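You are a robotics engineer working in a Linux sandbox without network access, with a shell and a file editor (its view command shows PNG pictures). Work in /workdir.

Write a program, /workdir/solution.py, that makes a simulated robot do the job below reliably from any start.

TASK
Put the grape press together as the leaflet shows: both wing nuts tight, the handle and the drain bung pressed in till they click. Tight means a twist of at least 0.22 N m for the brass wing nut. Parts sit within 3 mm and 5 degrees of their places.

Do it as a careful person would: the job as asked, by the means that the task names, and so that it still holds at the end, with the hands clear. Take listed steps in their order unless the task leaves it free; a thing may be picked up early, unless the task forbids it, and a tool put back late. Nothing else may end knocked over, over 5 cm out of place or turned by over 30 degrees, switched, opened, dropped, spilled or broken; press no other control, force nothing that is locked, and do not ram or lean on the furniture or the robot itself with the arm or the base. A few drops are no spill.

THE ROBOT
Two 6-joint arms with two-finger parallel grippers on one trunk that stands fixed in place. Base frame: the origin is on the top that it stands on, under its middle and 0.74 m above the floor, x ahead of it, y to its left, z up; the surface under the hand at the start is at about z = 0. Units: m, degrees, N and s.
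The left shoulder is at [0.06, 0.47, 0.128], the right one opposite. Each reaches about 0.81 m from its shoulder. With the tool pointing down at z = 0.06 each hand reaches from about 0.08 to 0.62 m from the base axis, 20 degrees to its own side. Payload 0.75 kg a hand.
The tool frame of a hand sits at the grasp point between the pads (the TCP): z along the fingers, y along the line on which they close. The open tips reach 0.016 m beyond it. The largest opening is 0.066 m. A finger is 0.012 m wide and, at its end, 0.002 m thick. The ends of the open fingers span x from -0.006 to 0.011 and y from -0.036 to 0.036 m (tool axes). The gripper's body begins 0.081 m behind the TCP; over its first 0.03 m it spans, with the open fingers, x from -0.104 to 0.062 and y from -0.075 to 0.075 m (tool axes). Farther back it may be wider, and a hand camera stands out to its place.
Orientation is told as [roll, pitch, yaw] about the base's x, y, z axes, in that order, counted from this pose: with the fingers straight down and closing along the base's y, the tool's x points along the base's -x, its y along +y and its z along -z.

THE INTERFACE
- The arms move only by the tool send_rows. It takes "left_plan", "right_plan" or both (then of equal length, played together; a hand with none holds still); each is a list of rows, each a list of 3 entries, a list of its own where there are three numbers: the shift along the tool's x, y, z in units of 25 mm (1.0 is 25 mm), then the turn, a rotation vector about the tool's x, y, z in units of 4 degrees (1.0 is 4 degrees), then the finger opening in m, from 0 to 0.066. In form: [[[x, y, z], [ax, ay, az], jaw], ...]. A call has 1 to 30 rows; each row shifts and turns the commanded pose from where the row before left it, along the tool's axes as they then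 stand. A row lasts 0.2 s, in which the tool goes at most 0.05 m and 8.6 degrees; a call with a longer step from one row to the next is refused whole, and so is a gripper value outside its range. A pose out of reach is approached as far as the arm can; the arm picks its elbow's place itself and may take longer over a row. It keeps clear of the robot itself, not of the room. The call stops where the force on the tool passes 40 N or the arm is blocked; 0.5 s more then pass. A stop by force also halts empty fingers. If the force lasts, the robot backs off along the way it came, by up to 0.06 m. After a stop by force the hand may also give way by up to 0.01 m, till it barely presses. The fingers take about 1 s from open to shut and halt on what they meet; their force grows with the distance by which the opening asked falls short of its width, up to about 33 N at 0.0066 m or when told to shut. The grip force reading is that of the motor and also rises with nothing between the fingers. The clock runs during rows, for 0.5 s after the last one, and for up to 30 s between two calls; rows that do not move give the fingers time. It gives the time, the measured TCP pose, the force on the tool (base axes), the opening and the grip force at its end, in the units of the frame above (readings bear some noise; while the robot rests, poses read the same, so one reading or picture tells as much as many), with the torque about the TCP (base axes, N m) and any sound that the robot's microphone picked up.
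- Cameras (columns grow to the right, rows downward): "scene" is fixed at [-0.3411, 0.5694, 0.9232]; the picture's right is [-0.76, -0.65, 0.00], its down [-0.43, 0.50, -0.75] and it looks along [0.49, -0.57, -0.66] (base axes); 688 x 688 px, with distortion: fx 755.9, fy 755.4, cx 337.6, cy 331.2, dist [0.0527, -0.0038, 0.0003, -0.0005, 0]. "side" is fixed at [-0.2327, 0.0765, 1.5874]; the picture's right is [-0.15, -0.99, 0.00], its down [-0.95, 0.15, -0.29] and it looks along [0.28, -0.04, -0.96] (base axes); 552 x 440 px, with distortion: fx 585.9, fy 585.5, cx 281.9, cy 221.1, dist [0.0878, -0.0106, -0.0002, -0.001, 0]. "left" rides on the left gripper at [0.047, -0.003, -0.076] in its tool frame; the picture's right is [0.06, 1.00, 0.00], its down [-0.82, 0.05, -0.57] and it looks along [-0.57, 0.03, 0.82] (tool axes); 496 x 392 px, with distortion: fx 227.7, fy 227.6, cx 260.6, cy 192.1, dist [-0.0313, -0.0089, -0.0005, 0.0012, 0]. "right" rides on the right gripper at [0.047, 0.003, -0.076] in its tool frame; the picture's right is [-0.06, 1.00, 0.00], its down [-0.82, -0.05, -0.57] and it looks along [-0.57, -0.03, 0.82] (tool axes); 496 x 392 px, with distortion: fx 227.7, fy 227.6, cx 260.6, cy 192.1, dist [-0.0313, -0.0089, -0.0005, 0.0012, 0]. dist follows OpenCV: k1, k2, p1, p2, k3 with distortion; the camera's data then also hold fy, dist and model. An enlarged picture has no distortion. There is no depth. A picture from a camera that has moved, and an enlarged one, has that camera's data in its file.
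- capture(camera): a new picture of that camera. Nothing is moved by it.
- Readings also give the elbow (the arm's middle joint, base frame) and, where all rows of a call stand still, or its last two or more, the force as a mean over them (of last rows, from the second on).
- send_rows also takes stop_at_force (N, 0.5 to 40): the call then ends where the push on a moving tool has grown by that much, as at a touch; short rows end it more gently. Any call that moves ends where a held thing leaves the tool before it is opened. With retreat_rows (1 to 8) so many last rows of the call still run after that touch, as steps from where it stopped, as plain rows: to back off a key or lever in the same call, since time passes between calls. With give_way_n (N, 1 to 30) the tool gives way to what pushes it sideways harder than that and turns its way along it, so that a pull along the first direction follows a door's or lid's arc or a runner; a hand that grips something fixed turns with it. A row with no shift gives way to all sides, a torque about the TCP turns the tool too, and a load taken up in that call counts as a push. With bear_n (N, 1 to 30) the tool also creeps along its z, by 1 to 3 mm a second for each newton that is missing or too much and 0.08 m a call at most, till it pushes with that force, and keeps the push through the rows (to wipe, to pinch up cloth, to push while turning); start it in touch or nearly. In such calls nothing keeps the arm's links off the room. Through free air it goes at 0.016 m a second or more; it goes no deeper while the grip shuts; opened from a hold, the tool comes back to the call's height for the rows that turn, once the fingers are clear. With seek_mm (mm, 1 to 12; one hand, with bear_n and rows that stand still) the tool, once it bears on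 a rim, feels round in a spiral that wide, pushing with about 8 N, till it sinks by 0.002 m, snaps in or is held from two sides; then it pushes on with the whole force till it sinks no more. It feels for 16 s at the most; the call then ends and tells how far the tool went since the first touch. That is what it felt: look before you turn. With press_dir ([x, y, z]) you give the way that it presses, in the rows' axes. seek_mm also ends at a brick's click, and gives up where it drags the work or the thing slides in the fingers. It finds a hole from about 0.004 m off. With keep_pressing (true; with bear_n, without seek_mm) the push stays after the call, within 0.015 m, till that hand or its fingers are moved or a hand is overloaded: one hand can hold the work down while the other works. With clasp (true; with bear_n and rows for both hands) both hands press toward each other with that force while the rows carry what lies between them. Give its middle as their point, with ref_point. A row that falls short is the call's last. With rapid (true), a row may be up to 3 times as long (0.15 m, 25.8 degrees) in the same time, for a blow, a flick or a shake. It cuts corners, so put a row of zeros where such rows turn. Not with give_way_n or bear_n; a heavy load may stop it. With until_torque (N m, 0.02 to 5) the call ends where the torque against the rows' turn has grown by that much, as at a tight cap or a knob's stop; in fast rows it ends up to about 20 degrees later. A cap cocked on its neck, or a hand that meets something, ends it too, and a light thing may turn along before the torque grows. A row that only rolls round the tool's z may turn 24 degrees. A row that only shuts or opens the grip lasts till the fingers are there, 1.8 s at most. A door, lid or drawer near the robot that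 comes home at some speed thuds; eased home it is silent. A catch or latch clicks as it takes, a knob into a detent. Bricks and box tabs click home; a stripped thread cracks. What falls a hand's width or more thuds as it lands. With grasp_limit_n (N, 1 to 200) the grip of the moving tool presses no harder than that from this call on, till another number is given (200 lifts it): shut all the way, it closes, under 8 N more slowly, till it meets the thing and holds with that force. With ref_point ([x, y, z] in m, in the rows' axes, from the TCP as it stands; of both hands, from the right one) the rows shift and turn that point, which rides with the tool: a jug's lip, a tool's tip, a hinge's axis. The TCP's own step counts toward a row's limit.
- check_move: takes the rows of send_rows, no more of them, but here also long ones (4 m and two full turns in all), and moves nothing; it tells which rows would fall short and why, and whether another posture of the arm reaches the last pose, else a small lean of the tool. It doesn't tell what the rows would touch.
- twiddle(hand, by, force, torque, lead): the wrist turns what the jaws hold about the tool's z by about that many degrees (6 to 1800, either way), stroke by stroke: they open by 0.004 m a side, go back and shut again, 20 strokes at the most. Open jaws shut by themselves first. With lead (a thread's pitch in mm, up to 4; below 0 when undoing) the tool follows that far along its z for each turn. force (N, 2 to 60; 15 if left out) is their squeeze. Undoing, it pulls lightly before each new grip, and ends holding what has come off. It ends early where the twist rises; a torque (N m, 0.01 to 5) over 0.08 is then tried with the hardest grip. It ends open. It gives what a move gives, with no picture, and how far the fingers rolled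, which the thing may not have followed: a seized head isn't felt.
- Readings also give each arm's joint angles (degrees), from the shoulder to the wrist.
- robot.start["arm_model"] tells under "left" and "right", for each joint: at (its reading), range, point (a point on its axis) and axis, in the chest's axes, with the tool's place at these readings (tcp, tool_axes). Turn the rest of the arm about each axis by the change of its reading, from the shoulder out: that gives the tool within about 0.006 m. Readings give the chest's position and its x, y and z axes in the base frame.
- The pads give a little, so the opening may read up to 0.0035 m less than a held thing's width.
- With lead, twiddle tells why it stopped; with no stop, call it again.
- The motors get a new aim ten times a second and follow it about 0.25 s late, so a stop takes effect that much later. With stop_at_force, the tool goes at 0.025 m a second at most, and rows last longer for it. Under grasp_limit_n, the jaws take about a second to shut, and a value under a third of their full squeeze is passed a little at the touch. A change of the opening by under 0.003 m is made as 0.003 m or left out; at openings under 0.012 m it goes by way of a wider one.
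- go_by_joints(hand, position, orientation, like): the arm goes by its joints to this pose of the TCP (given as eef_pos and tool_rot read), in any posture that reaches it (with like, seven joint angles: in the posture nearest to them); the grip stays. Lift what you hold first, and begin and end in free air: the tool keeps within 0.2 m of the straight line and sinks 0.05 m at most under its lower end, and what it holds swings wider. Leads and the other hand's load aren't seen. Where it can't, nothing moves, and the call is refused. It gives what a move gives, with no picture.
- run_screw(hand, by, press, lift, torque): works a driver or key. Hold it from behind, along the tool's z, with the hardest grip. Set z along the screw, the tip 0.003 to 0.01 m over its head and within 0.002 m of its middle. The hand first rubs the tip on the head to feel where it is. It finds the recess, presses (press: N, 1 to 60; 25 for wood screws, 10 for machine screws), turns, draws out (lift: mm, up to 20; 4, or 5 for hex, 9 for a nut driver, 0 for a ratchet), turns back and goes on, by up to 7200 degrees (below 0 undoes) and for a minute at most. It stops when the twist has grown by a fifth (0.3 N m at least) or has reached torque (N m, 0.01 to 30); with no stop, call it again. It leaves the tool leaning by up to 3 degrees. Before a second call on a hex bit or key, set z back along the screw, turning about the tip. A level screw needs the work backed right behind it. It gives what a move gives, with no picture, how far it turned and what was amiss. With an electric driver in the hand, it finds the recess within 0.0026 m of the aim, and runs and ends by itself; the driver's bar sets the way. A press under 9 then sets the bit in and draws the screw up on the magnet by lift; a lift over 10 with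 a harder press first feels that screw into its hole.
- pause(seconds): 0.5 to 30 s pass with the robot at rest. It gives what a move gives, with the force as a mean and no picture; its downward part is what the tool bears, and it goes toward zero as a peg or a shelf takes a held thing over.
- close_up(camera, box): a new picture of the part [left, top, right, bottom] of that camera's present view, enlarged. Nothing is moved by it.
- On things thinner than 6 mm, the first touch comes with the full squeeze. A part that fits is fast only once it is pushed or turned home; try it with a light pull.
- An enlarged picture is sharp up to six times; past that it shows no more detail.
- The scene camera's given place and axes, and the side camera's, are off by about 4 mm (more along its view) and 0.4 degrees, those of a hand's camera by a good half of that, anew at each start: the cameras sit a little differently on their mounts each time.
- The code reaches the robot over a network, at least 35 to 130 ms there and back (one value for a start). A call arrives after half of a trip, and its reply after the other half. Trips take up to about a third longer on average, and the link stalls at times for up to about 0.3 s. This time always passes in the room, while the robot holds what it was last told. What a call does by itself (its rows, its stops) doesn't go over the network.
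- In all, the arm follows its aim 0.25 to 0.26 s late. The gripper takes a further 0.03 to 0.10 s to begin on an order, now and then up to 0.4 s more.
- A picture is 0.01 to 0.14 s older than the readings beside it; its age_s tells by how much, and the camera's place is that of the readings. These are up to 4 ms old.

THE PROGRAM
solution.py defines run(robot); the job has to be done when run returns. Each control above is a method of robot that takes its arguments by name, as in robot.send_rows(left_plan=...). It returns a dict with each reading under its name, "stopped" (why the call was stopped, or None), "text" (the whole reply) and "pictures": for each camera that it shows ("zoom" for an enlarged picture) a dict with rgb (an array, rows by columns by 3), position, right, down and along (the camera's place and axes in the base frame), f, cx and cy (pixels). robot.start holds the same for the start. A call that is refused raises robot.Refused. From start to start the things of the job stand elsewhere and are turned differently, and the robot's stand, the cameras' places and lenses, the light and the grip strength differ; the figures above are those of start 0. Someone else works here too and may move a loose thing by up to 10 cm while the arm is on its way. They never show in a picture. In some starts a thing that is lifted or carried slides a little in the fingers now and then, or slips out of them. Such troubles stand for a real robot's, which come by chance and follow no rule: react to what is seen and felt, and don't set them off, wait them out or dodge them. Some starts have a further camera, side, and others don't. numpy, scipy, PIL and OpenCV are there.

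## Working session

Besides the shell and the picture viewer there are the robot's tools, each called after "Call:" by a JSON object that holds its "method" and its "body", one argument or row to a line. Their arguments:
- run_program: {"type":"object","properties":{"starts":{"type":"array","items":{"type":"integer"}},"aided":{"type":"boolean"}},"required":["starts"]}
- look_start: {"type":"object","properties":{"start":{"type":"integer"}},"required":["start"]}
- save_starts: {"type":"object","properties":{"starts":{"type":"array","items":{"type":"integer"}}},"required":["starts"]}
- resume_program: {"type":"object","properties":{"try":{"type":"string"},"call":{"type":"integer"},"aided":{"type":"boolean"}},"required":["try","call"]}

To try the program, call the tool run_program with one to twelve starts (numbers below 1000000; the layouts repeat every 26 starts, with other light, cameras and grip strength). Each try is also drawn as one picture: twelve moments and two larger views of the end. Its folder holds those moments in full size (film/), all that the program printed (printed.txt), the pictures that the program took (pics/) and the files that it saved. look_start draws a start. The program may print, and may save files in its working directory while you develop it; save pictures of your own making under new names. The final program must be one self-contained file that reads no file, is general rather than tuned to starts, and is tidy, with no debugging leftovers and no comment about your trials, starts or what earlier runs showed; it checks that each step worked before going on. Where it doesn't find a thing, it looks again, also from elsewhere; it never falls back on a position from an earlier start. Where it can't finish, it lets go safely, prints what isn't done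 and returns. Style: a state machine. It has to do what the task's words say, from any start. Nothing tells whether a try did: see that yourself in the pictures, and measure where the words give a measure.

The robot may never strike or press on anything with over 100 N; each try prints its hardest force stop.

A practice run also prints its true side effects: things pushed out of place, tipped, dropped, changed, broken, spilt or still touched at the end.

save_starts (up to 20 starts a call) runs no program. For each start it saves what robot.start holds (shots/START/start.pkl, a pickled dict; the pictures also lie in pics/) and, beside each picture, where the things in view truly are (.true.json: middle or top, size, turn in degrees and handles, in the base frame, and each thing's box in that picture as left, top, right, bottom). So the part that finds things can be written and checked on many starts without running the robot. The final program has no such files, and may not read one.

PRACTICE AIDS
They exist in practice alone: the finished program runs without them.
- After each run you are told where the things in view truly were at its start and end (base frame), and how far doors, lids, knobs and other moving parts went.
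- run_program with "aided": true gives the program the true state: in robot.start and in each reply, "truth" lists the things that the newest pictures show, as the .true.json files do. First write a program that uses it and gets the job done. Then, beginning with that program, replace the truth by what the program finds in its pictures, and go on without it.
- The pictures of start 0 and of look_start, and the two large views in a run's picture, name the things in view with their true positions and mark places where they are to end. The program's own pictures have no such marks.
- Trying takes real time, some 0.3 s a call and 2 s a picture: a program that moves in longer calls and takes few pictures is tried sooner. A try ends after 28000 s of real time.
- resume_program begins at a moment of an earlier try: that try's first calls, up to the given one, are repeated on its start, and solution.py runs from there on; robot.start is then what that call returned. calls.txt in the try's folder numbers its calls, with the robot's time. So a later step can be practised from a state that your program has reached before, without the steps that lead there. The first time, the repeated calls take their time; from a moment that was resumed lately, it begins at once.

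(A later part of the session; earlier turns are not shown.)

```bash
cd /workdir && cat src/k_job.py
```

```text
# ---------------------------------------------------------------- the state machine

SEATS = SLOTS + [HOOP_SEAT, TOP_SEAT, FOLLOWER_SEAT, BEAM_SEAT] + NUT_SEATS + [HANDLE_SEAT, BUNG_SEAT]
SEARCH_STEPS = [(0, 0), (0, 0)] + [(r * math.cos(2.4 * k), r * math.sin(2.4 * k)) for k, r in enumerate(np.linspace(1.2, 3, 10))]
TIGHT = 0.22        # N m
PATIENCE = 12       # setbacks at one seat


class Job(Hands):
    """Each state is a method that returns the next state."""

    def __init__(self, robot):
        super().__init__(robot)
        self.state, self.seat, self.plan, self.finished = "look", None, None, []
        self.setbacks = self.mishaps = self.pressings = 0

    def step(self):
        try:
            self.state = getattr(self, self.state)()
        except (Setback, Stopped, self.robot.Refused) as trouble:
            print(f"Setback in {self.state}: {trouble}"[:70])
            LOG('SETBACK', self.state, self.seat and self.seat.name, str(trouble)[:60], [f.name for f in traceback.extract_tb(trouble.__traceback__)][2:5])  #D
            self.setbacks += 1
            self.state = "recover" if self.setbacks < PATIENCE + 6 else "done" if self.state == "stop" else "stop"

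    def open_seats(self):
        return [seat for seat in SEATS if seat not in self.finished]

    @property
    def part(self):
        """The part that is at the present seat."""
        return next((thing for thing in self.things if thing.seat is self.seat), None)

    def seated_pose(self, part):
        """The pose that a part has when it is home, turned as near as may be to the one it has."""
        T = self.base.T @ part.seat.T
        if part.kind is NUT or not part.kind.turns:
            return T @ flat_pose(0, 0, yaw_of(inverse(T) @ part.T))
        return min(part.kind.alike(T), key=lambda T: norm(offset(T, part.T)[3:]))

    def look(self):
        self.rise()
        self.go_high(self.arms[1], self.home(self.arms[1]))
        self.survey(SURVEY_SPOTS)
        for arm in self.arms:
            arm.white = np.median([picture.white for picture in self.pictures if picture.arm is arm], 0)
        self.find_base()
        for arm in self.arms:
            self.calibrate(arm)
            self.go_high(arm, self.home(arm))
        self.find_things()
        LOG('found', [(t.kind.name, t.centre.round(3).tolist()) for t in self.things if t.kind is not STAVE])  #D
        SAVE(self, 'found')  #D
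        return "choose"

    def choose(self):
        seats = self.open_seats()
        if not seats or self.setbacks > PATIENCE:
            return "stop"
        if self.lost:
            return "search"
        self.seat, self.plan = seats[0], None
        if self.part:
            return "reach_nut" if self.seat.kind is NUT else "press"
        if not self.loose(self.seat.kind):
            raise Setback(f"no {self.seat.kind.name} was found")
        for seat in seats:
            for thing in self.loose(seat.kind) if seat.kind is not self.seat.kind else ():
                if self.crowds(thing) if seat is BEAM_SEAT else self.will_be_shut_in(thing):
                    self.plan, _ = self.relay(thing, self.leaves(seat, self.solids(thing)), self.spots(thing, 0.025))
                    if self.plan:
                        return "take"
        self.plan, leaves = self.share_out([seat for seat in seats if seat.kind is self.seat.kind])
        thing, cost = self.plan.thing, self.plan.cost
        least = cheapest(leaves).cost + cheapest(self.takes(thing)).cost
        for tight in (False, True):
            if cost > max(6, least + (9 if tight else 2)):
                first, both = self.relay(thing, leaves, self.tight_spots(thing) if tight else self.spots(thing, 0.02))
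                if first and both + 2 < cost:
                    self.plan, cost = first, both
        if self.plan.cost >= NEVER:
            raise Setback(f"no way to fit the {self.seat.name}")
        return "take"

    def take(self):
        plan = self.plan
        arm, thing, grip = plan.arm, plan.thing, plan.grip
        LOG('==', self.seat.name if plan.rest is None else 'relay ' + plan.thing.kind.name, plan.arm.hand, 'grip', plan.thing.kind.grips.index(plan.grip), plan.cost, plan.take.T[:3, 3], plan.leave.T[:3, 3])  #D
        thing.failures.update({(arm, grip): 1.0, arm: 0.5})
        balls = carried_balls(thing.kind, inverse(grip.T), grip.width)
        if free_path(arm, plan.take.lifted, plan.leave.lifted, balls, self.solids(thing)) is None:
            self.attempts[self.seat, arm, grip] += 2 * (plan.rest is None)
            raise Setback(f"no free path for the {thing.kind.name}")
        self.mishaps = 0
        self.grasp(arm, thing, grip, plan.take)
        self.attempts[self.seat, arm, grip] += plan.rest is None
        return "insert" if plan.rest is None else "put_down"

    def has_slid(self):
        """Looks at the held part, and tells whether it sits too far off for the plan to hold good."""
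        self.see_hold(self.arm)
        slip = offset(self.plan.grip.T, inverse(self.hold))
        return norm(slip[:3]) > 8 * MM or norm(slip[3:]) > 10 * DEG

    def put_down(self):
        arm, stop = self.plan.arm, self.plan.leave
        for arrived in (False, True):
            with contextlib.suppress(Setback):
                if self.has_slid():
                    return "set_aside"
            if not arrived:
                self.go(arm, self.posture_for(arm, raised(stop.T, LIFT), stop.lifted))
        self.bring(arm, raised(stop.T, 5 * MM), 0.3)
        left = self.bring(arm, raised(stop.T, -4 * MM), 0.12, learn=False)
        LOG('down', left * 1e3)  #D
        self.let_go(arm, self.plan.grip.opening)
        self.plan.thing.T = self.plan.rest
        self.plan.thing.failures.clear()
        return "choose"

    def insert(self):
        arm, stop, seat = self.plan.arm, self.plan.leave, self.seat
        in_base = inverse(self.base.T) @ stop.T
        path = self.route(arm, stop.lifted)
        path = path[:self.open_view(arm, path) + 1]
        arm.clicked, self.pressings = False, 0
        for aside in SEARCH_STEPS:
            self.travel(arm, path)
            if self.has_slid():
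                return "replan"
            self.go(arm, self.posture_for(arm, raised(stop.T, seat.lift), stop.lifted))
            goal = self.see_press(arm) @ in_base
            goal = pose(goal[:3, 3], stop.T[:3, :3])
            if self.lower(arm, seat, goal, np.r_[aside, 0] * MM):
                return "start_thread" if seat.kind is NUT else "release"
            self.bring(arm, raised(goal, seat.lift), 0.3, learn=False)
            path = self.route(arm, path[-1])
        self.mishaps += 3
        raise Setback(f"the {seat.name} does not go in")

    def replan(self):
        """Suits the way into the seat to how the part now sits in the fingers."""
        plan = self.plan
        plan.grip = plan.grip.at(inverse(self.hold))
        stop = self.leave(plan.arm, plan.grip, self.seat, self.solids(self.held))
        LOG('replan', stop.cost)  #D
        if stop.cost > 6 or self.seat.kind is NUT:
            return "set_aside"
        plan.leave = stop
        return "insert"

    def lower(self, arm, seat, goal, aside):
        """Lowers the held part past each height at which it may catch; tells whether it got all the way down."""
        points = place(self.hold, seat.kind.balls[:, :3])
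        err = lambda: f6(offset(goal, arm.tool @ self.hold))  #D
        arm.settle(raised(shifted(goal, aside), seat.gates[0] + 3 * MM) @ inverse(self.hold), points, 0.6 * MM)
        LOG('over', err())  #D
        for gate in seat.gates:
            if gate is not seat.gates[0]:
                self.bring(arm, raised(goal, gate + 3 * MM), 0.25, learn=False)
                LOG('above %.0f' % (gate * 1e3), err())  #D
            if not self.pass_gate(arm, seat, shifted(raised(goal, gate), aside)):
                return False
        if seat.slide:
            return True
        left = self.bring(arm, raised(goal, -3 * MM), 0.2, learn=False) - 3 * MM
        LOG('down', err())  #D
        return left < 4 * MM or seat.clicks

    def pass_gate(self, arm, seat, gate):
        """Works the held part down past the pose `gate`, swaying it where it catches."""
        err = lambda: f6(offset(gate, arm.tool @ self.hold))  #D
        self.bring(arm, raised(gate, -(5 if seat.kind is STAVE else 4) * MM), 0.12, learn=False)
        LOG('gate', err())  #D
        for burst in range(4):
            if seat.kind is not STAVE:
                self.see_hold(arm)
            height = self.height_over(arm, gate)
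            if -3 * MM < height < -1.2 * MM:
                height = self.bring(arm, raised(gate, -7 * MM), 0.12, learn=False) - 6 * MM
                LOG('more', err())  #D
            if height < -3 * MM or seat.kind is STAVE or burst == 3:
                return height < -3 * MM
            arm.push = -UP * 3, self.hold[:3, 3]
            with contextlib.suppress(Stopped):
                arm.sway_to(raised(gate, -1 * MM) @ inverse(self.hold), self.hold[:3, 3], 4.5 * MM,
                            1.5 * DEG * bool(seat.kind.turns))
            arm.push = None
            LOG('sway', err())  #D

    def release(self):
        part = self.held
        self.let_go(self.arm, self.plan.grip.release)
        part.seat = self.seat
        if not self.seat.clicks:
            part.T = self.seated_pose(part)
        return "check"

    def refit_in_seat(self, arm, part):
        """Fits a part that may have come to rest anywhere on the way down to its seat."""
        home, top = self.seated_pose(part), self.seat.slide + self.seat.gates[-1]
        self.refit(arm, part, 1.5, 1.5, 2, [raised(home, z) for z in np.arange(0, min(top, 0.07) + MM, 0.012)])

    def check(self):
        """Looks whether the part is home, and has it pressed down if it stands too high."""
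        arm, part = self.arm, self.part
        self.refit_in_seat(arm, part)
        home, points = self.seated_pose(part), part.kind.balls[:, :3]
        high = (place(part.T, points) - place(home, points))[:, 2].max()
        LOG('seated', f6(offset(home, part.T)), 'high', high * 1e3, arm.clicked)  #D
        if self.pressings < 4 and (high > 2.8 * MM or self.seat.clicks and not arm.clicked):
            return "press"
        if high > 2.8 * MM and not arm.clicked:
            part.seat = None
            raise Setback(f"the {self.seat.name} stands too high")
        part.T = home
        return self.finish()

    def finish(self):
        self.finished.append(self.seat)
        self.setbacks = 0
        return "choose"

    def press(self):
        """Presses the part down with the shut fingertips, where it stands highest."""
        part = self.part
        home, solids, tip = self.seated_pose(part), self.solids(part), TIP * MM
        sink = inverse(part.T) @ home

        def way(arm, grip):
            rises = [(T, (place(T @ grip.T, tip) - place(part.T @ sink @ inverse(part.T) @ T @ grip.T, tip))[2])
                     for T in part.kind.alike(part.T)]
            poses = [T for T, rise in rises if rise > max(rise for _, rise in rises) - 1 * MM]
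            return best_stop(arm, grip, poses, LIFT, solids, 0.0, grip.cost), arm, grip
        stop, arm, grip = min((way(arm, grip) for arm in self.arms for grip in part.kind.presses), key=lambda way: way[0].cost)
        if stop.cost >= NEVER:
            part.seat = None if self.setbacks > 1 else part.seat
            raise Setback(f"no way to press the {part.kind.name}")
        LOG('press', arm.hand, part.kind.presses.index(grip), stop.cost, stop.at / DEG)  #D
        arm.clicked = self.arm.clicked
        self.move(arm, stop.lifted, 0.04)
        before = part.T
        self.refit_in_seat(arm, part)
        if abs(part.T[2, 3] - before[2, 3]) > 8 * MM:
            return "check"
        arm.set_jaw(0)
        tool = stop.T @ grip.T
        tool = shifted(tool, place(part.T @ inverse(before) @ tool, tip) - place(tool, tip))
        arm.settle(raised(tool, 4 * MM), tip[None])
        self.line(arm, raised(tool, -1 * MM), 0.12, learn=False)
        q = arm.solve(tool, arm.q)
        forces = (range(6, 34, 3), (9, 18, 27, 36), (10, 25, 44))[min(self.pressings, 2)] if self.seat.clicks else (4, 8, 12)
        self.pressings += 1
        with contextlib.suppress(Stopped):
            for force in forces:
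                arm.push = -UP * force, tip
                arm.track(np.array([q, q]), learn=False, relax=False, sinking=True)
                LOG(force, (place(arm.tool, tip) - place(tool, tip)) * 1e3, arm.force)  #D
                if arm.clicked:
                    break
        arm.push = None
        self.line(arm, raised(tool, LIFT), learn=False)
        arm.set_jaw(0.04)
        return "check"

    # wing nuts

    def start_thread(self):
        arm, nut = self.arm, self.held
        arm.push = -UP * 2, self.hold[:3, 3]
        arm.follow([arm.q, arm.q], learn=False)
        arm.push = None
        axis, before = place(arm.tool, self.hold[:3, 3]), arm.q[5]
        arm.roll(STROKE, 10 * DEG)
        self.let_go(arm, 0.054, 0)
        nut.seat, nut.T = self.seat, flat_pose(*axis[:2], yaw_of(nut.T), axis[2])
        arm.roll(before - arm.q[5], 20 * DEG)
        return "screw"

    def over_nut(self, arm, nut):
        """The posture in which a stroke begins: upright, or leaning a little where the arm is stretched."""
        T = flat_pose(*nut.T[:2, 3], yaw_of(nut.T), nut.T[2, 3])
        pinch, outward = place(T, Z * 13 * MM), unit((T[:3, 3] - arm.shoulder) * (1, 1, 0))
        for lean in range(5):
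            leaning = pose(pinch, turn(np.cross(outward, UP) * lean * DEG)) @ pose(-pinch)
            found = [q for alike in NUT.alike(T) for q in arm.postures(leaning @ alike @ NUT.grips[0].T) if q[4] > 0]
            if found and (found[0][2] > 50 * DEG or lean == 4):
                return min(found, key=lambda q: q[5])
        raise Setback("the wing nut is out of reach")

    def reach_nut(self):
        nut = self.part
        arm = min(self.arms, key=lambda arm: abs(norm(nut.T[:2, 3] - arm.shoulder[:2]) - 0.4))
        q = self.over_nut(arm, nut)
        self.move(arm, arm.solve(arm.forward(q) @ pose(-Z * NUT_BACK_OFF * 1.5), q), 0.054)
        return "screw"

    def screw(self):
        arm, nut = self.arm, self.part
        friction, heights = [], []
        for _ in range(24):
            self.refit(arm, nut, 1.5, 1.0)
            heights.append(nut.T[2, 3] - self.seated_pose(nut)[2, 3])
            LOG('nut', f6(offset(self.seated_pose(nut), nut.T)))  #D
            if len(heights) > 9 and min(heights[-2:]) > max(heights[-10:-6]) - 1 * MM:
                break
            q = self.over_nut(arm, nut)
            arm.follow([arm.q, q], 0.6)
            arm.settle(arm.forward(q), tolerance=0.8 * MM, tries=1)
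            arm.set_jaw(0)
            before = arm.q[5]
            stopped = arm.roll(min(STROKE, JOINT_MAX[5] - arm.reading[5]), 10 * DEG, until_torque=0.15)
            LOG('rolled %.0f' % ((arm.q[5] - before) / DEG), 'twist', arm.twist, arm.force, 'w', arm.width * 1e3, 'q3', arm.q[2] / DEG)  #D
            twist = self.tighten(arm) - np.median(friction or [0.1]) if stopped else 0.0
            friction += [] if stopped else [arm.twist]
            nut.T = spun(nut.T, nut.T[:3, 3], before - arm.q[5])
            arm.set_jaw(0.054)
            if twist > TIGHT + 0.04:
                self.refit(arm, nut, 1.5, 1.0)
                LOG('tight', twist, f6(offset(self.seated_pose(nut), nut.T)))  #D
                if nut.T[2, 3] - self.seated_pose(nut)[2, 3] < 2.5 * MM:
                    nut.T = self.seated_pose(nut)
                    self.line(arm, arm.tool @ pose(-Z * NUT_BACK_OFF), 0.4)
                    return self.finish()
            arm.roll(before - arm.q[5], 20 * DEG)
        raise Setback(f"the {self.seat.name} does not get tight")

    def tighten(self, arm):
        """Turns on in small steps while the twist grows, and tells the most that it came to."""
        twists = [-1.0]
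        for _ in range(9):
            arm.roll(2 * DEG, 1 * DEG)
            twists.append(arm.twist)
            if twists[-1] > 2 * TIGHT or TIGHT < twists[-1] < max(twists[:-1]) + 0.01:
                break
        LOG('twists', np.array(twists[1:]), arm.width * 1e3)  #D
        return max(twists)

    # setbacks

    def recover(self):
        """Gets the hand clear, and goes on with what it holds or sets that aside."""
        arm = self.arm
        arm.push = None
        if not self.things:
            return "look"
        if self.held:
            arm.set_jaw(0)
            SNAP(self, 'held')  #D
            if arm.width < 2 * MM:
                self.lose(self.held, arm.tool[:3, 3])
        if not self.held:
            arm.set_jaw(max(arm.jaw, arm.width + 8 * MM))
            self.back_off(arm, -arm.tool[:3, 2])
            SNAP(self, 'recover')  #D
            return "choose"
        self.mishaps += 1
        T, seat = arm.tool @ self.hold, self.base.T @ self.seat.T
        depth = seat[2, 3] + self.seat.slide + self.seat.lift - T[2, 3]
        if norm((T - seat)[:2, 3]) < 15 * MM and depth > 0:
            self.bring(arm, raised(T, depth), 0.25, learn=False)
        else:
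            self.back_off(arm, UP)
        return "set_aside" if self.mishaps > 2 else "insert" if self.plan.rest is None else "put_down"

    def set_aside(self):
        """Finds the held part a free place on the bench."""
        arm, thing, best = self.arm, self.held, None
        grip, solids = self.plan.grip.at(inverse(self.hold)), self.solids(thing)
        handy = arm.shoulder[:2] + (0.28, -0.1 * arm.side) + np.random.uniform(-0.05, 0.05, 2)
        for index, (T, _) in enumerate(sorted(self.spots(thing, 0.025), key=lambda spot: norm(spot[0][:2, 3] - handy))[:300]):
            stop = best_stop(arm, grip, thing.kind.alike(T @ thing.kind.set_down), LIFT, solids, grip.opening)
            if best is None or stop.cost < best.leave.cost:
                best = Transfer(arm, thing, grip, stop, stop)
                best.rest = T
            if best.leave.cost < 1.5 + index / 20:
                break
        LOG('aside', best and best.leave.cost, best and best.rest[:3, 3])  #D
        if best is None or best.leave.cost >= NEVER:
            raise Setback(f"no place for the {thing.kind.name}")
        self.plan = best
        return "put_down"

    def search(self):
        """Looks for a lost thing around where it was last seen, then all over the bench."""
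        thing, near = self.lost[0]
        for arm in self.arms:
            self.move(arm, self.home(arm), OPEN)
        rounds, guesses, self.pictures = [(SURVEY_SPOTS, BENCH)], [], []
        if near is not None:
            rounds.insert(0, ([near[:2] + 0.09 * d[:2] for d in around(4)], (near[:2] - 0.2, near[:2] + 0.2)))
            guesses = [thing.T] + [self.base.T @ self.seat.T] * (thing.kind is self.seat.kind)
        for targets, area in rounds:
            self.survey(np.add(targets, np.random.uniform(-0.03, 0.03, np.shape(targets))))
            KEEP(self, thing, near)  #D
            survey = Survey([self.view(picture) for picture in self.pictures], area)
            for other in self.things:
                survey.explain(other.kind.mesh, other.T)
            found = survey.find(thing.kind)
            LOG('search', thing.kind.name, [(round(score, 2), place(T, thing.kind.centre), T[:3, 2]) for score, T in found if score], 'near', near)  #D
            for T in [T for score, T in found if score > 0.2] + guesses:
                if self.confirm(thing, T):
                    return "choose"
            guesses = []
        self.setbacks += 3
        raise Setback(f"the {thing.kind.name} is not to be found")

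    def confirm(self, thing, T):
        """Looks closely whether a lost thing is at a pose, and notes it there if so."""
        guess = Thing(thing.kind, T)
        arm = self.arm = self.arms[int(guess.centre[1] < 0)]
        fit = self.sight(arm, guess, 6, 1.5, 3) if self.hover(arm, guess.centre) else Fit(T)
        self.go_high(arm, self.home(arm))
        if fit.share < 0.4 or fit.count < 100:
            return False
        guess.T = fit.T
        if self.seat and thing.kind is self.seat.kind and norm((fit.T - self.base.T @ self.seat.T)[:2, 3]) < 6 * MM:
            guess.seat = self.seat
        self.things.append(guess)
        self.lost.pop(0)
        return True

    def stop(self):
        """Sets down what a hand may still hold, and takes both hands clear."""
        if self.held:
            arm = self.arm
            path = arm.straight(arm.q, raised(arm.tool, -place(arm.tool @ self.hold, self.held.kind.balls[:, :3])[:, 2].min()))
            with contextlib.suppress(Stopped):
                arm.follow(path or [arm.q, arm.q], 0.15, stop_at_force=20)
            self.let_go(arm, OPEN)
        for arm in self.arms[::-1] if self.arm is self.arms[1] else self.arms:
            self.arm = arm
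            self.go(arm, self.home(arm), OPEN)
        return "done"


def run(robot):
    job = Job(robot)
    while job.state != "done":
        job.step()
    for seat in job.open_seats():
        print("Not done:", seat.name)
```

```bash
cd /workdir && cat src/e_arm.py src/a_geom.py
```

```text
# ---------------------------------------------------------------- the arms

UPPER_ARM, FOREARM, WRIST = np.array([0.05955, 0, 0.3]), 0.3, 0.1997
JOINT_MIN = np.array([-171, -100, 22, -171, -101, -171]) * DEG
JOINT_MAX = np.array([171, 66, 170, 171, 122, 171]) * DEG
FINGERS_DOWN = np.diag([-1.0, 1.0, -1.0])
OPEN = 0.066
ROW_TIME = 0.2

LINK_MASSES = np.array([0.79, 0.32, 0.41, 0.115, 0.6])
SAG = np.array([0, 0.2, 0.1, 0.9, 0.8, 0]) * DEG           # per N m of the arm's own weight
GIVE = np.array([0.42, 0.42, 0.25, 1.5, 1.5, 2.0]) * DEG   # per N m of load
PLAY = np.array([0.22, 0.52, 0.25, 0.25, 0.28, 0.38]) * DEG
PLAY_GROWTH = np.array([0, 0.1, 0.08, 0, 0, 0]) * DEG      # per N m
CREEP = np.array([0.1, 0.14, 0.12, 0.2, 0.15, 0.22]) * DEG  # per second, at full play

FINGER_SECTIONS = [(16, -4, 8.5, 0, 2), (-46, -23, 28, 3.5, 22), (-53, -25, 30.5, 4, 23), (-60, -24, 27, 4.5, 23),
                   (-81, -14, 18, 5, 23)]
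FINGERS = [in_mm(hull([(x, side * y, z) for z, x0, x1, y0, y1 in FINGER_SECTIONS
                       for x in (x0, x1) for y in (y0, y1)], BLACK)) for side in (1, -1)]


def finger_edges():
    """The edges at which the open fingers stand out against the bench in their own camera."""
    corners = np.array([(-12.3, 2.3, -25), (-0.9, 0, 16), (9, 0, 16), (9, 1.3, 16), (17.2, 13.6, -20)]) * MM + Y * OPEN / 2
    edges = np.array([(1, 0), (2, 1), (4, 3), (5, 6), (6, 7), (8, 9)])
    return Mesh(np.vstack([corners, corners * (1, -1, 1)]), [], STEEL, edges, np.tile(-UP, (6, 2, 1)),
                np.ones(6, bool), np.full(6, STEEL))


def least_bend(mass):
    """The elbow angle below which the joints' friction reads as a force that comes near to stopping the arm."""
    return (60 + 70 * mass) * DEG


def shoulder_torque(q, mass):
    """The torque in N m that holds the arm up with a load."""
    slope = q[1] + q[2]
    elbow, forearm = UPPER_ARM[0] * math.cos(q[1]) + UPPER_ARM[2] * math.sin(q[1]), FOREARM * math.sin(slope)
    hand = math.cos(slope) * math.cos(q[3]) * math.sin(q[4]) + math.sin(slope) * math.cos(q[4])
    return 9.81 * (1.982 * elbow + 1.167 * forearm + 0.0712 * hand + 1.75 * mass * (elbow + forearm + 0.21 * hand))


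class Stopped(Exception):
    """A move was cut short."""


def angles_of(R):
    return Rotation.from_matrix(R @ FINGERS_DOWN).as_euler("xyz", degrees=True).tolist()


class Arm:
    """One arm: its kinematics, its calibration, and moves that make up for sag and friction.

    Joint vectors are true angles, that is readings plus the calibrated offsets.
    """

    def __init__(self, robot, hand):
        self.robot, self.hand = robot, hand
        self.side = 1 if hand == "left" else -1
        self.shoulder = np.add(robot.start["chest position"], robot.start["arm_model"][hand]["point"][1])
        self.offsets, self.mount_error = np.zeros(6), np.zeros(6)
        self.bias, self.more_play = np.zeros(6), np.zeros(6)
        self.jaw, self.load, self.push, self.aim = OPEN, None, None, None
        self.clicked, self.adrift, self.daring = False, True, 13 * DEG
        self.read(robot.start)
        self.lens = self.nominal_mount = self.white = None

    # kinematics

    def chain(self, q):
        """The tool's pose, and a point on and the direction of each joint's axis."""
        R1 = rot_z(q[0])
        elbow = self.shoulder + R1 @ rot_y(q[1]) @ UPPER_ARM
        R3 = R1 @ rot_y(q[1] + q[2])
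        wrist = elbow + R3[:, 2] * FOREARM
        R4 = R3 @ rot_z(q[3])
        R6 = R4 @ rot_y(q[4]) @ rot_z(q[5])
        return (pose(wrist + R6[:, 2] * WRIST, R6), np.array([self.shoulder, self.shoulder, elbow, wrist, wrist, wrist]),
                np.array([UP, R1[:, 1], R1[:, 1], R3[:, 2], R4[:, 1], R6[:, 2]]))

    def forward(self, q):
        return self.chain(q)[0]

    def jacobian(self, q, point=None):
        T, points, axes = self.chain(q)
        return np.vstack([np.cross(axes, (T[:3, 3] if point is None else point) - points).T, axes.T])

    def postures(self, T):
        """The joint vectors within the limits that put the tool at T."""
        d = T[:3, 3] - T[:3, 2] * WRIST - self.shoulder
        upper, kink = norm(UPPER_ARM), math.atan2(UPPER_ARM[0], UPPER_ARM[2])
        cosine = (d @ d - upper ** 2 - FOREARM ** 2) / (2 * upper * FOREARM)
        if abs(cosine) > 1:
            return []
        bend, waist = math.acos(cosine), math.atan2(d[1], d[0])
        lean = (math.atan2(math.hypot(d[0], d[1]), d[2]) - kink
                - math.atan2(FOREARM * math.sin(bend), upper + FOREARM * cosine))
        M = (rot_z(waist) @ rot_y(lean + bend + kink)).T @ T[:3, :3]
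        roll, pitch, spin = math.atan2(M[1, 2], M[0, 2]), math.acos(min(1.0, M[2, 2])), math.atan2(M[2, 1], -M[2, 0])
        both = [np.array([waist, lean, bend + kink, *w])
                for w in ((roll, pitch, spin), (wrap(roll + math.pi), -pitch, wrap(spin + math.pi)))]
        return [q for q in both if self.allows(q)]

    def allows(self, q):
        return bool(np.all((q - self.offsets >= JOINT_MIN) & (q - self.offsets <= JOINT_MAX)))

    def strain(self, q, mass=0.0):
        """How awkward a posture is: stretched, overloaded, folded, near a limit, or with a straight or twisted wrist."""
        margin = np.minimum(q - self.offsets - JOINT_MIN, JOINT_MAX - q + self.offsets).min()
        excess = np.array([(least_bend(mass) - q[2]) / DEG / (13 - 12 * mass), (shoulder_torque(q, mass) - 9.6) / 0.5,
                           (q[2] / DEG - 138) / 12, (12 - margin / DEG) / 6, (28 - abs(q[4]) / DEG) / 12,
                           (abs(q[3]) / DEG - 50) / 70])
        return float((np.maximum(excess, 0) ** 2).sum())

    def posture_near(self, T, q, within=40 * DEG):
        return next((p for p in self.postures(T) if np.abs(p - q).max() < within), None)

    def solve(self, T, q, weight=1e-3):
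        """The joint vector near q that suits the pose T best."""
        start, scale = q, np.array([1, 1, 1, 0.1, 0.1, 0.1])
        for _ in range(4):
            J = self.jacobian(q) * scale[:, None]
            q = q + np.linalg.solve(J.T @ J + weight ** 2 * np.eye(6),
                                    J.T @ (offset(self.forward(q), T) * scale) + weight ** 2 * (start - q))
        return q

    def straight(self, q, T, step=0.01):
        """Joint vectors along the straight line from q to the pose T, or None where there are none."""
        start = self.forward(q)
        way = offset(start, T)
        count = max(1, math.ceil(max(norm(way[:3]) / step, norm(way[3:]) / (5 * DEG))))
        path = [q]
        for k in range(1, count + 1):
            path.append(self.posture_near(nudged(start, way * k / count), path[-1], 25 * DEG))
            if path[-1] is None:
                return None
        return path

    # readings

    def read(self, reply):
        angles = np.radians(reply[self.hand + "_joint angles"])[[0, 1, 3, 4, 5, 6]]
        angles[[0, 3, 5]] *= -self.side
        R = Rotation.from_euler("xyz", reply[self.hand + "_tool_rot"], degrees=True).as_matrix() @ FINGERS_DOWN
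        self.reading = self.solve(pose(reply[self.hand + "_eef_pos"], R), angles, 0.1)
        self.width = reply[self.hand + "_width"]
        self.force = np.array(reply[self.hand + "_force"])
        self.reply = reply
        self.clicked |= any(line.startswith("heard") and ("snap" in line or "click" in line) for line in reply["text"].splitlines())

    @property
    def q(self):
        return self.reading + self.offsets

    @property
    def tool(self):
        return self.forward(self.q)

    @property
    def mass(self):
        return self.load[0] if self.load else 0.0

    @property
    def mount(self):
        return nudged(self.nominal_mount, self.mount_error)

    def camera(self, reading):
        return self.forward(reading + self.offsets) @ self.mount

    def read_mount(self):
        self.read(self.robot.pause(seconds=3.0))
        self.lens = Picture(self.robot.capture(camera=self.hand)["pictures"][self.hand])
        self.nominal_mount = inverse(self.forward(self.reading)) @ self.lens.camera

    def photo(self, box=None):
        """A new picture of the hand camera, or an enlarged part of it."""
        if box is None:
            data = self.robot.capture(camera=self.hand)["pictures"][self.hand]
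        else:
            data = self.robot.close_up(camera=self.hand, box=[int(v) for v in box])["pictures"]["zoom"]
        picture = Picture(data, white=self.white)
        self.reading = self.solve(picture.camera @ inverse(self.nominal_mount), self.reading, 0.01)
        picture.arm, picture.reading, picture.width = self, self.reading, self.width
        return picture

    def fingers(self, T, width):
        return [(mesh, T @ pose((0, side * width / 2, 0))) for mesh, side in zip(FINGERS, (1, -1))]

    # moves

    def command(self, q, drag):
        """The joint command that holds the arm at q; drag, from -1 to 1, is the friction to be overcome."""
        T, points, axes = self.chain(q)
        shoulder, elbow, wrist = points[0], points[2], points[3]
        centres = np.array([shoulder + 0.68 * (elbow - shoulder), elbow + 0.35 * (wrist - elbow),
                            elbow + 0.83 * (wrist - elbow), wrist + 0.045 * T[:3, 2], wrist + 0.11 * T[:3, 2]])
        levers = np.cross(axes, UP) * 9.81
        carried = np.triu(np.ones((6, 6)))[:, 1:] * LINK_MASSES
        own = np.einsum("jk,jki,ji->j", carried, centres[None] - points[:, None], levers)
        load = np.zeros(6)
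        if self.load is not None:
            mass, centre = self.load
            load = mass * np.einsum("ji,ji->j", place(T, centre) - points, levers)
        if self.push is not None:
            force, point = self.push
            load = load - np.cross(axes, place(T, point) - points) @ force
        play = PLAY + PLAY_GROWTH * np.abs(own + load) + self.more_play
        command = q - self.offsets - SAG * own - GIVE * load + self.bias + drag * play
        return np.clip(command, JOINT_MIN - 2 * DEG, JOINT_MAX + 2 * DEG)

    def go_by_joints(self, command):
        like = np.insert(np.degrees(command) * (-self.side, 1, 1, -self.side, 1, -self.side), 2, 0)
        aim = self.forward(command)
        self.read(self.robot.go_by_joints(hand=self.hand, position=aim[:3, 3].tolist(),
                                          orientation=angles_of(aim[:3, :3]), like=like.tolist()))
        self.aim, self.adrift = aim, bool(self.reply["stopped"])

    def take_aim(self):
        """Sets the commanded pose outright, so that later rows start from a known one."""
        self.aim, self.adrift = self.forward(self.reading), True
        with contextlib.suppress(self.robot.Refused):
            self.go_by_joints(self.command(self.q, 0))

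    def paced(self, path, speed):
        """The path cut into one joint vector per row, easing in and out."""
        path = np.array(path)
        poses = [self.forward(q) for q in path]
        cost = [max(norm(d[:3]) / 0.036, norm(d[3:]) / (7.4 * DEG), np.abs(b - a).max() / (10 * DEG))
                for a, b, d in zip(path, path[1:], map(offset, poses, poses[1:]))]
        speed = np.broadcast_to(speed, len(path))
        at = np.r_[0, np.cumsum(cost / np.minimum(speed[1:], speed[:-1]))]
        count = math.ceil(at[-1] + 0.9) if at[-1] > 0.5 else 1
        steps = np.ones(count)
        steps[[0, -1]] = 0.5
        marks = np.r_[0, np.cumsum(steps)] / steps.sum() * at[-1]
        return np.stack([np.interp(marks, at, column) for column in path.T], 1)

    def stretched(self, bend):
        return bend < least_bend(self.mass) - self.daring

    def stepped(self, marks):
        """Where the arm is stretched, lets shoulder and elbow take turns, so that their friction does not add up."""
        out = [marks[0]]
        for first in range(0, len(marks) - 1, 3):
            stretch = marks[first:first + 4]
            a, b = stretch[0], stretch[-1]
            if not self.stretched(min(a[2], b[2])) or (b[1] - a[1]) * (b[2] - a[2]) >= 0:
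                out += list(stretch[1:])
                continue
            middle, corner = (a + b) / 2, (a + b) / 2
            corner[1:3] = np.minimum(a, b)[1:3]
            corner = self.solve(shifted(self.forward(middle), self.chain(corner)[1][3] - self.chain(middle)[1][3]), corner)
            out += [a + s * (corner - a) for s in (0, 0.25, 0.75, 1, 1, 1)] + [corner + s * (b - corner) for s in (0.25, 0.75, 1, 1)]
        return np.array(out)

    def play(self, rows, aim, **options):
        """Sends rows that end at the pose `aim`, and tells why they were stopped, if they were.

        A stop or a pose out of reach shifts the commanded pose, so that is then set anew.
        """
        self.read(self.robot.send_rows(**{self.hand + "_plan": rows}, **options))
        self.aim, stopped = aim, self.reply["stopped"]
        if stopped or "out of reach" in self.reply["text"]:
            self.take_aim()
            return stopped or "out of reach"
        return None

    def send(self, aims, **options):
        if self.adrift:
            self.take_aim()
        marks = [self.aim]
        for aim in aims:
            before, way = marks[-1], offset(marks[-1], aim)
            count = max(1, math.ceil(max(norm(way[:3]) / 0.049, norm(way[3:]) / (8.5 * DEG))))
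            marks += [nudged(before, way * (k + 1) / count) for k in range(count)]
        steps = [inverse(a) @ b for a, b in zip(marks, marks[1:])]
        rows = [[(step[:3, 3] / 0.025).tolist(), (turn_vector(step[:3, :3]) / (4 * DEG)).tolist(), self.jaw] for step in steps]
        for first in range(0, len(rows), 30):
            stopped = self.play(rows[first:first + 30], marks[min(first + 30, len(rows))], **options)
            if stopped:
                if "force" in stopped and self.q[2] < least_bend(self.mass) + 5 * DEG:
                    self.daring = max(self.daring - 9 * DEG, -5 * DEG)
                raise Stopped(stopped)

    def follow(self, path, speed=1.0, **options):
        """Moves along the joint vectors of a path and comes to rest at its end."""
        self.track(self.stepped(self.paced(path, speed)), **options)

    def sway_to(self, T, point, sway, twist=0.0, turning=0.13, rows=28, period=7):
        """A short move to T, during which a point in the tool's axes swings by `sway` and twists to and fro.

        The direction of the swing turns, so that the point crosses its middle from all sides.
        """
        J = self.jacobian(self.q, place(self.tool, point))[[0, 1, 2, 5]] * np.array([1, 1, 0.5, 0.1])[:, None]
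        share = J.T * np.array([1, 0.002, 0.5, 1, 1, 1])[:, None]
        phase = np.arange(rows + 1) * 2 * math.pi / period
        size = np.interp(np.linspace(0, 1, rows + 1), [0, 0.1, 0.85, 1], [0, 0.7, 1.2, 0])
        way = np.sin(phase) * np.exp(1j * (turning * phase + np.random.uniform(0, 6.3)))
        wanted = size * np.array([sway * way.real, sway * way.imag, 0 * phase, 0.1 * twist * np.sin(0.62 * phase)])
        swaying = share @ np.linalg.solve(J @ share + 1e-4 * np.eye(4), wanted)
        self.track(self.solve(T, self.q) + swaying.T, learn=False, sinking=True, relax=False)

    def track(self, marks, learn=True, relax=True, sinking=False, **options):
        """Plays one joint vector per row."""
        marks = np.vstack([marks[:1], marks, marks[-1:]])
        steps = np.vstack([np.zeros(6), np.diff(marks, axis=0), np.zeros(6)])
        drags = np.clip((steps[:-2] + 1.01 * steps[1:-1] + steps[2:]) / (3 * ROW_TIME * CREEP), -1, 1)
        if sinking:
            drags[:, 1] = 1
        else:
            taking_turns = self.stretched(marks[1:, 2]) & (drags[:, 1] * drags[:, 2] < 0.01)
            drags[taking_turns, 1:3] = np.clip(drags[taking_turns, 1:3].sum(1, keepdims=True), -1, 1)
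        aims = [self.forward(self.command(q, drag)) for q, drag in zip(marks[1:], drags)]
        if relax:
            aims.append(self.forward(self.command(marks[-1], 0)))
        self.send(aims, **options)
        miss = marks[-1] - self.q
        if learn and np.abs(miss).max() < 1.5 * DEG:
            miss = np.clip(miss, -0.6 * DEG, 0.6 * DEG) * (np.abs(drags[-1]) > 0.5)
            self.bias = np.clip(self.bias + 0.35 * miss, -0.7 * DEG, 0.7 * DEG)
            self.more_play = np.clip(self.more_play + 0.35 * miss * np.sign(drags[-1]), -0.6 * PLAY, PLAY)

    def settle(self, T, points=((0, 0, 0),), tolerance=0.5 * MM, tries=3, height=0.4):
        """Small moves until points, given in the tool's axes, lie where the pose T puts them; height counts less."""
        for attempt in range(tries + 1):
            miss = np.linalg.norm((place(self.tool, points) - place(T, points)) * (1, 1, height), axis=1).max()
            if miss < tolerance or attempt == tries:
                return miss
            self.follow([self.q, self.solve(T, self.q)], 0.3)

    def roll(self, angle, step, **options):
        """Turns the tool about its own z axis; tells whether that ended early."""
        count = math.ceil(abs(angle) / step - 1e-6)
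        row = [[0, 0, 0], [0, 0, angle / count / (4 * DEG)], self.jaw]
        return self.play([row] * count, self.aim @ pose(R=rot_z(angle)), **options)

    @property
    def twist(self):
        """The torque that works against a turn of the tool about its z axis."""
        return -float(np.dot(self.reply[self.hand + "_ft_torque"], self.forward(self.reading)[:3, 2]))

    def set_jaw(self, width, **options):
        self.jaw = float(np.clip(width, 0, OPEN))
        self.send([self.aim], **options)
"""Assembles the grape press with both arms.

The program is a state machine.  Every part is found by fitting a small mesh
model to the pictures.  The hand cameras' views of the bolted base calibrate
each arm, and a friction model of the joints lets it stop where it is wanted.
"""
import contextlib
import copy
import itertools
import math
from collections import Counter

import cv2
import numpy as np
from scipy.ndimage import distance_transform_edt
from scipy.optimize import linear_sum_assignment
from scipy.spatial import ConvexHull
from scipy.spatial.transform import Rotation

MM = 1e-3
DEG = math.pi / 180
UP = np.array([0.0, 0.0, 1.0])
HANDS = ("left", "right")


# ---------------------------------------------------------------- poses

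def rot_x(a):
    c, s = math.cos(a), math.sin(a)
    return np.array([[1, 0, 0], [0, c, -s], [0, s, c]])


def rot_y(a):
    c, s = math.cos(a), math.sin(a)
    return np.array([[c, 0, s], [0, 1, 0], [-s, 0, c]])


def rot_z(a):
    c, s = math.cos(a), math.sin(a)
    return np.array([[c, -s, 0], [s, c, 0], [0, 0, 1]])


def turn(w):
    """Rotation matrix of a rotation vector."""
    x, y, z = w
    a = math.sqrt(x * x + y * y + z * z)
    K = np.array([[0, -z, y], [z, 0, -x], [-y, x, 0]])
    if a < 1e-9:
        return np.eye(3) + K
    return np.eye(3) + math.sin(a) / a * K + (1 - math.cos(a)) / (a * a) * K @ K


def turn_vector(R):
    return Rotation.from_matrix(R).as_rotvec()


def pose(p=(0, 0, 0), R=None):
    T = np.eye(4)
    T[:3, 3] = p
    if R is not None:
        T[:3, :3] = R
    return T


def flat_pose(x, y, yaw=0.0, z=0.0):
    return pose((x, y, z), rot_z(yaw))


def inverse(T):
    return pose(-T[:3, :3].T @ T[:3, 3], T[:3, :3].T)


def place(T, points):
    return np.asarray(points, float) @ T[:3, :3].T + T[:3, 3]


def nudged(T, v):
    """T shifted by v[:3] and turned about its own origin by v[3:], in the outer axes."""
    return pose(T[:3, 3] + v[:3], turn(v[3:6]) @ T[:3, :3])


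def offset(A, B):
    """The nudge that takes pose A to pose B."""
    return np.r_[B[:3, 3] - A[:3, 3], turn_vector(B[:3, :3] @ A[:3, :3].T)]


def shifted(T, d):
    return pose(T[:3, 3] + d, T[:3, :3])


def raised(T, dz):
    return shifted(T, UP * dz)


def spun(T, point, angle):
    """T turned about the upright line through a point."""
    return pose(point, rot_z(angle)) @ pose(-point) @ T


def yaw_of(T):
    return math.atan2(T[1, 0], T[0, 0])


def tilt_of(T):
    return math.acos(min(1.0, max(-1.0, T[2, 2])))


def wrap(a, period=2 * math.pi):
    return (a + period / 2) % period - period / 2


def norm(v):
    return float(np.linalg.norm(v))


def unit(v):
    return np.asarray(v, float) / max(norm(v), 1e-12)
```

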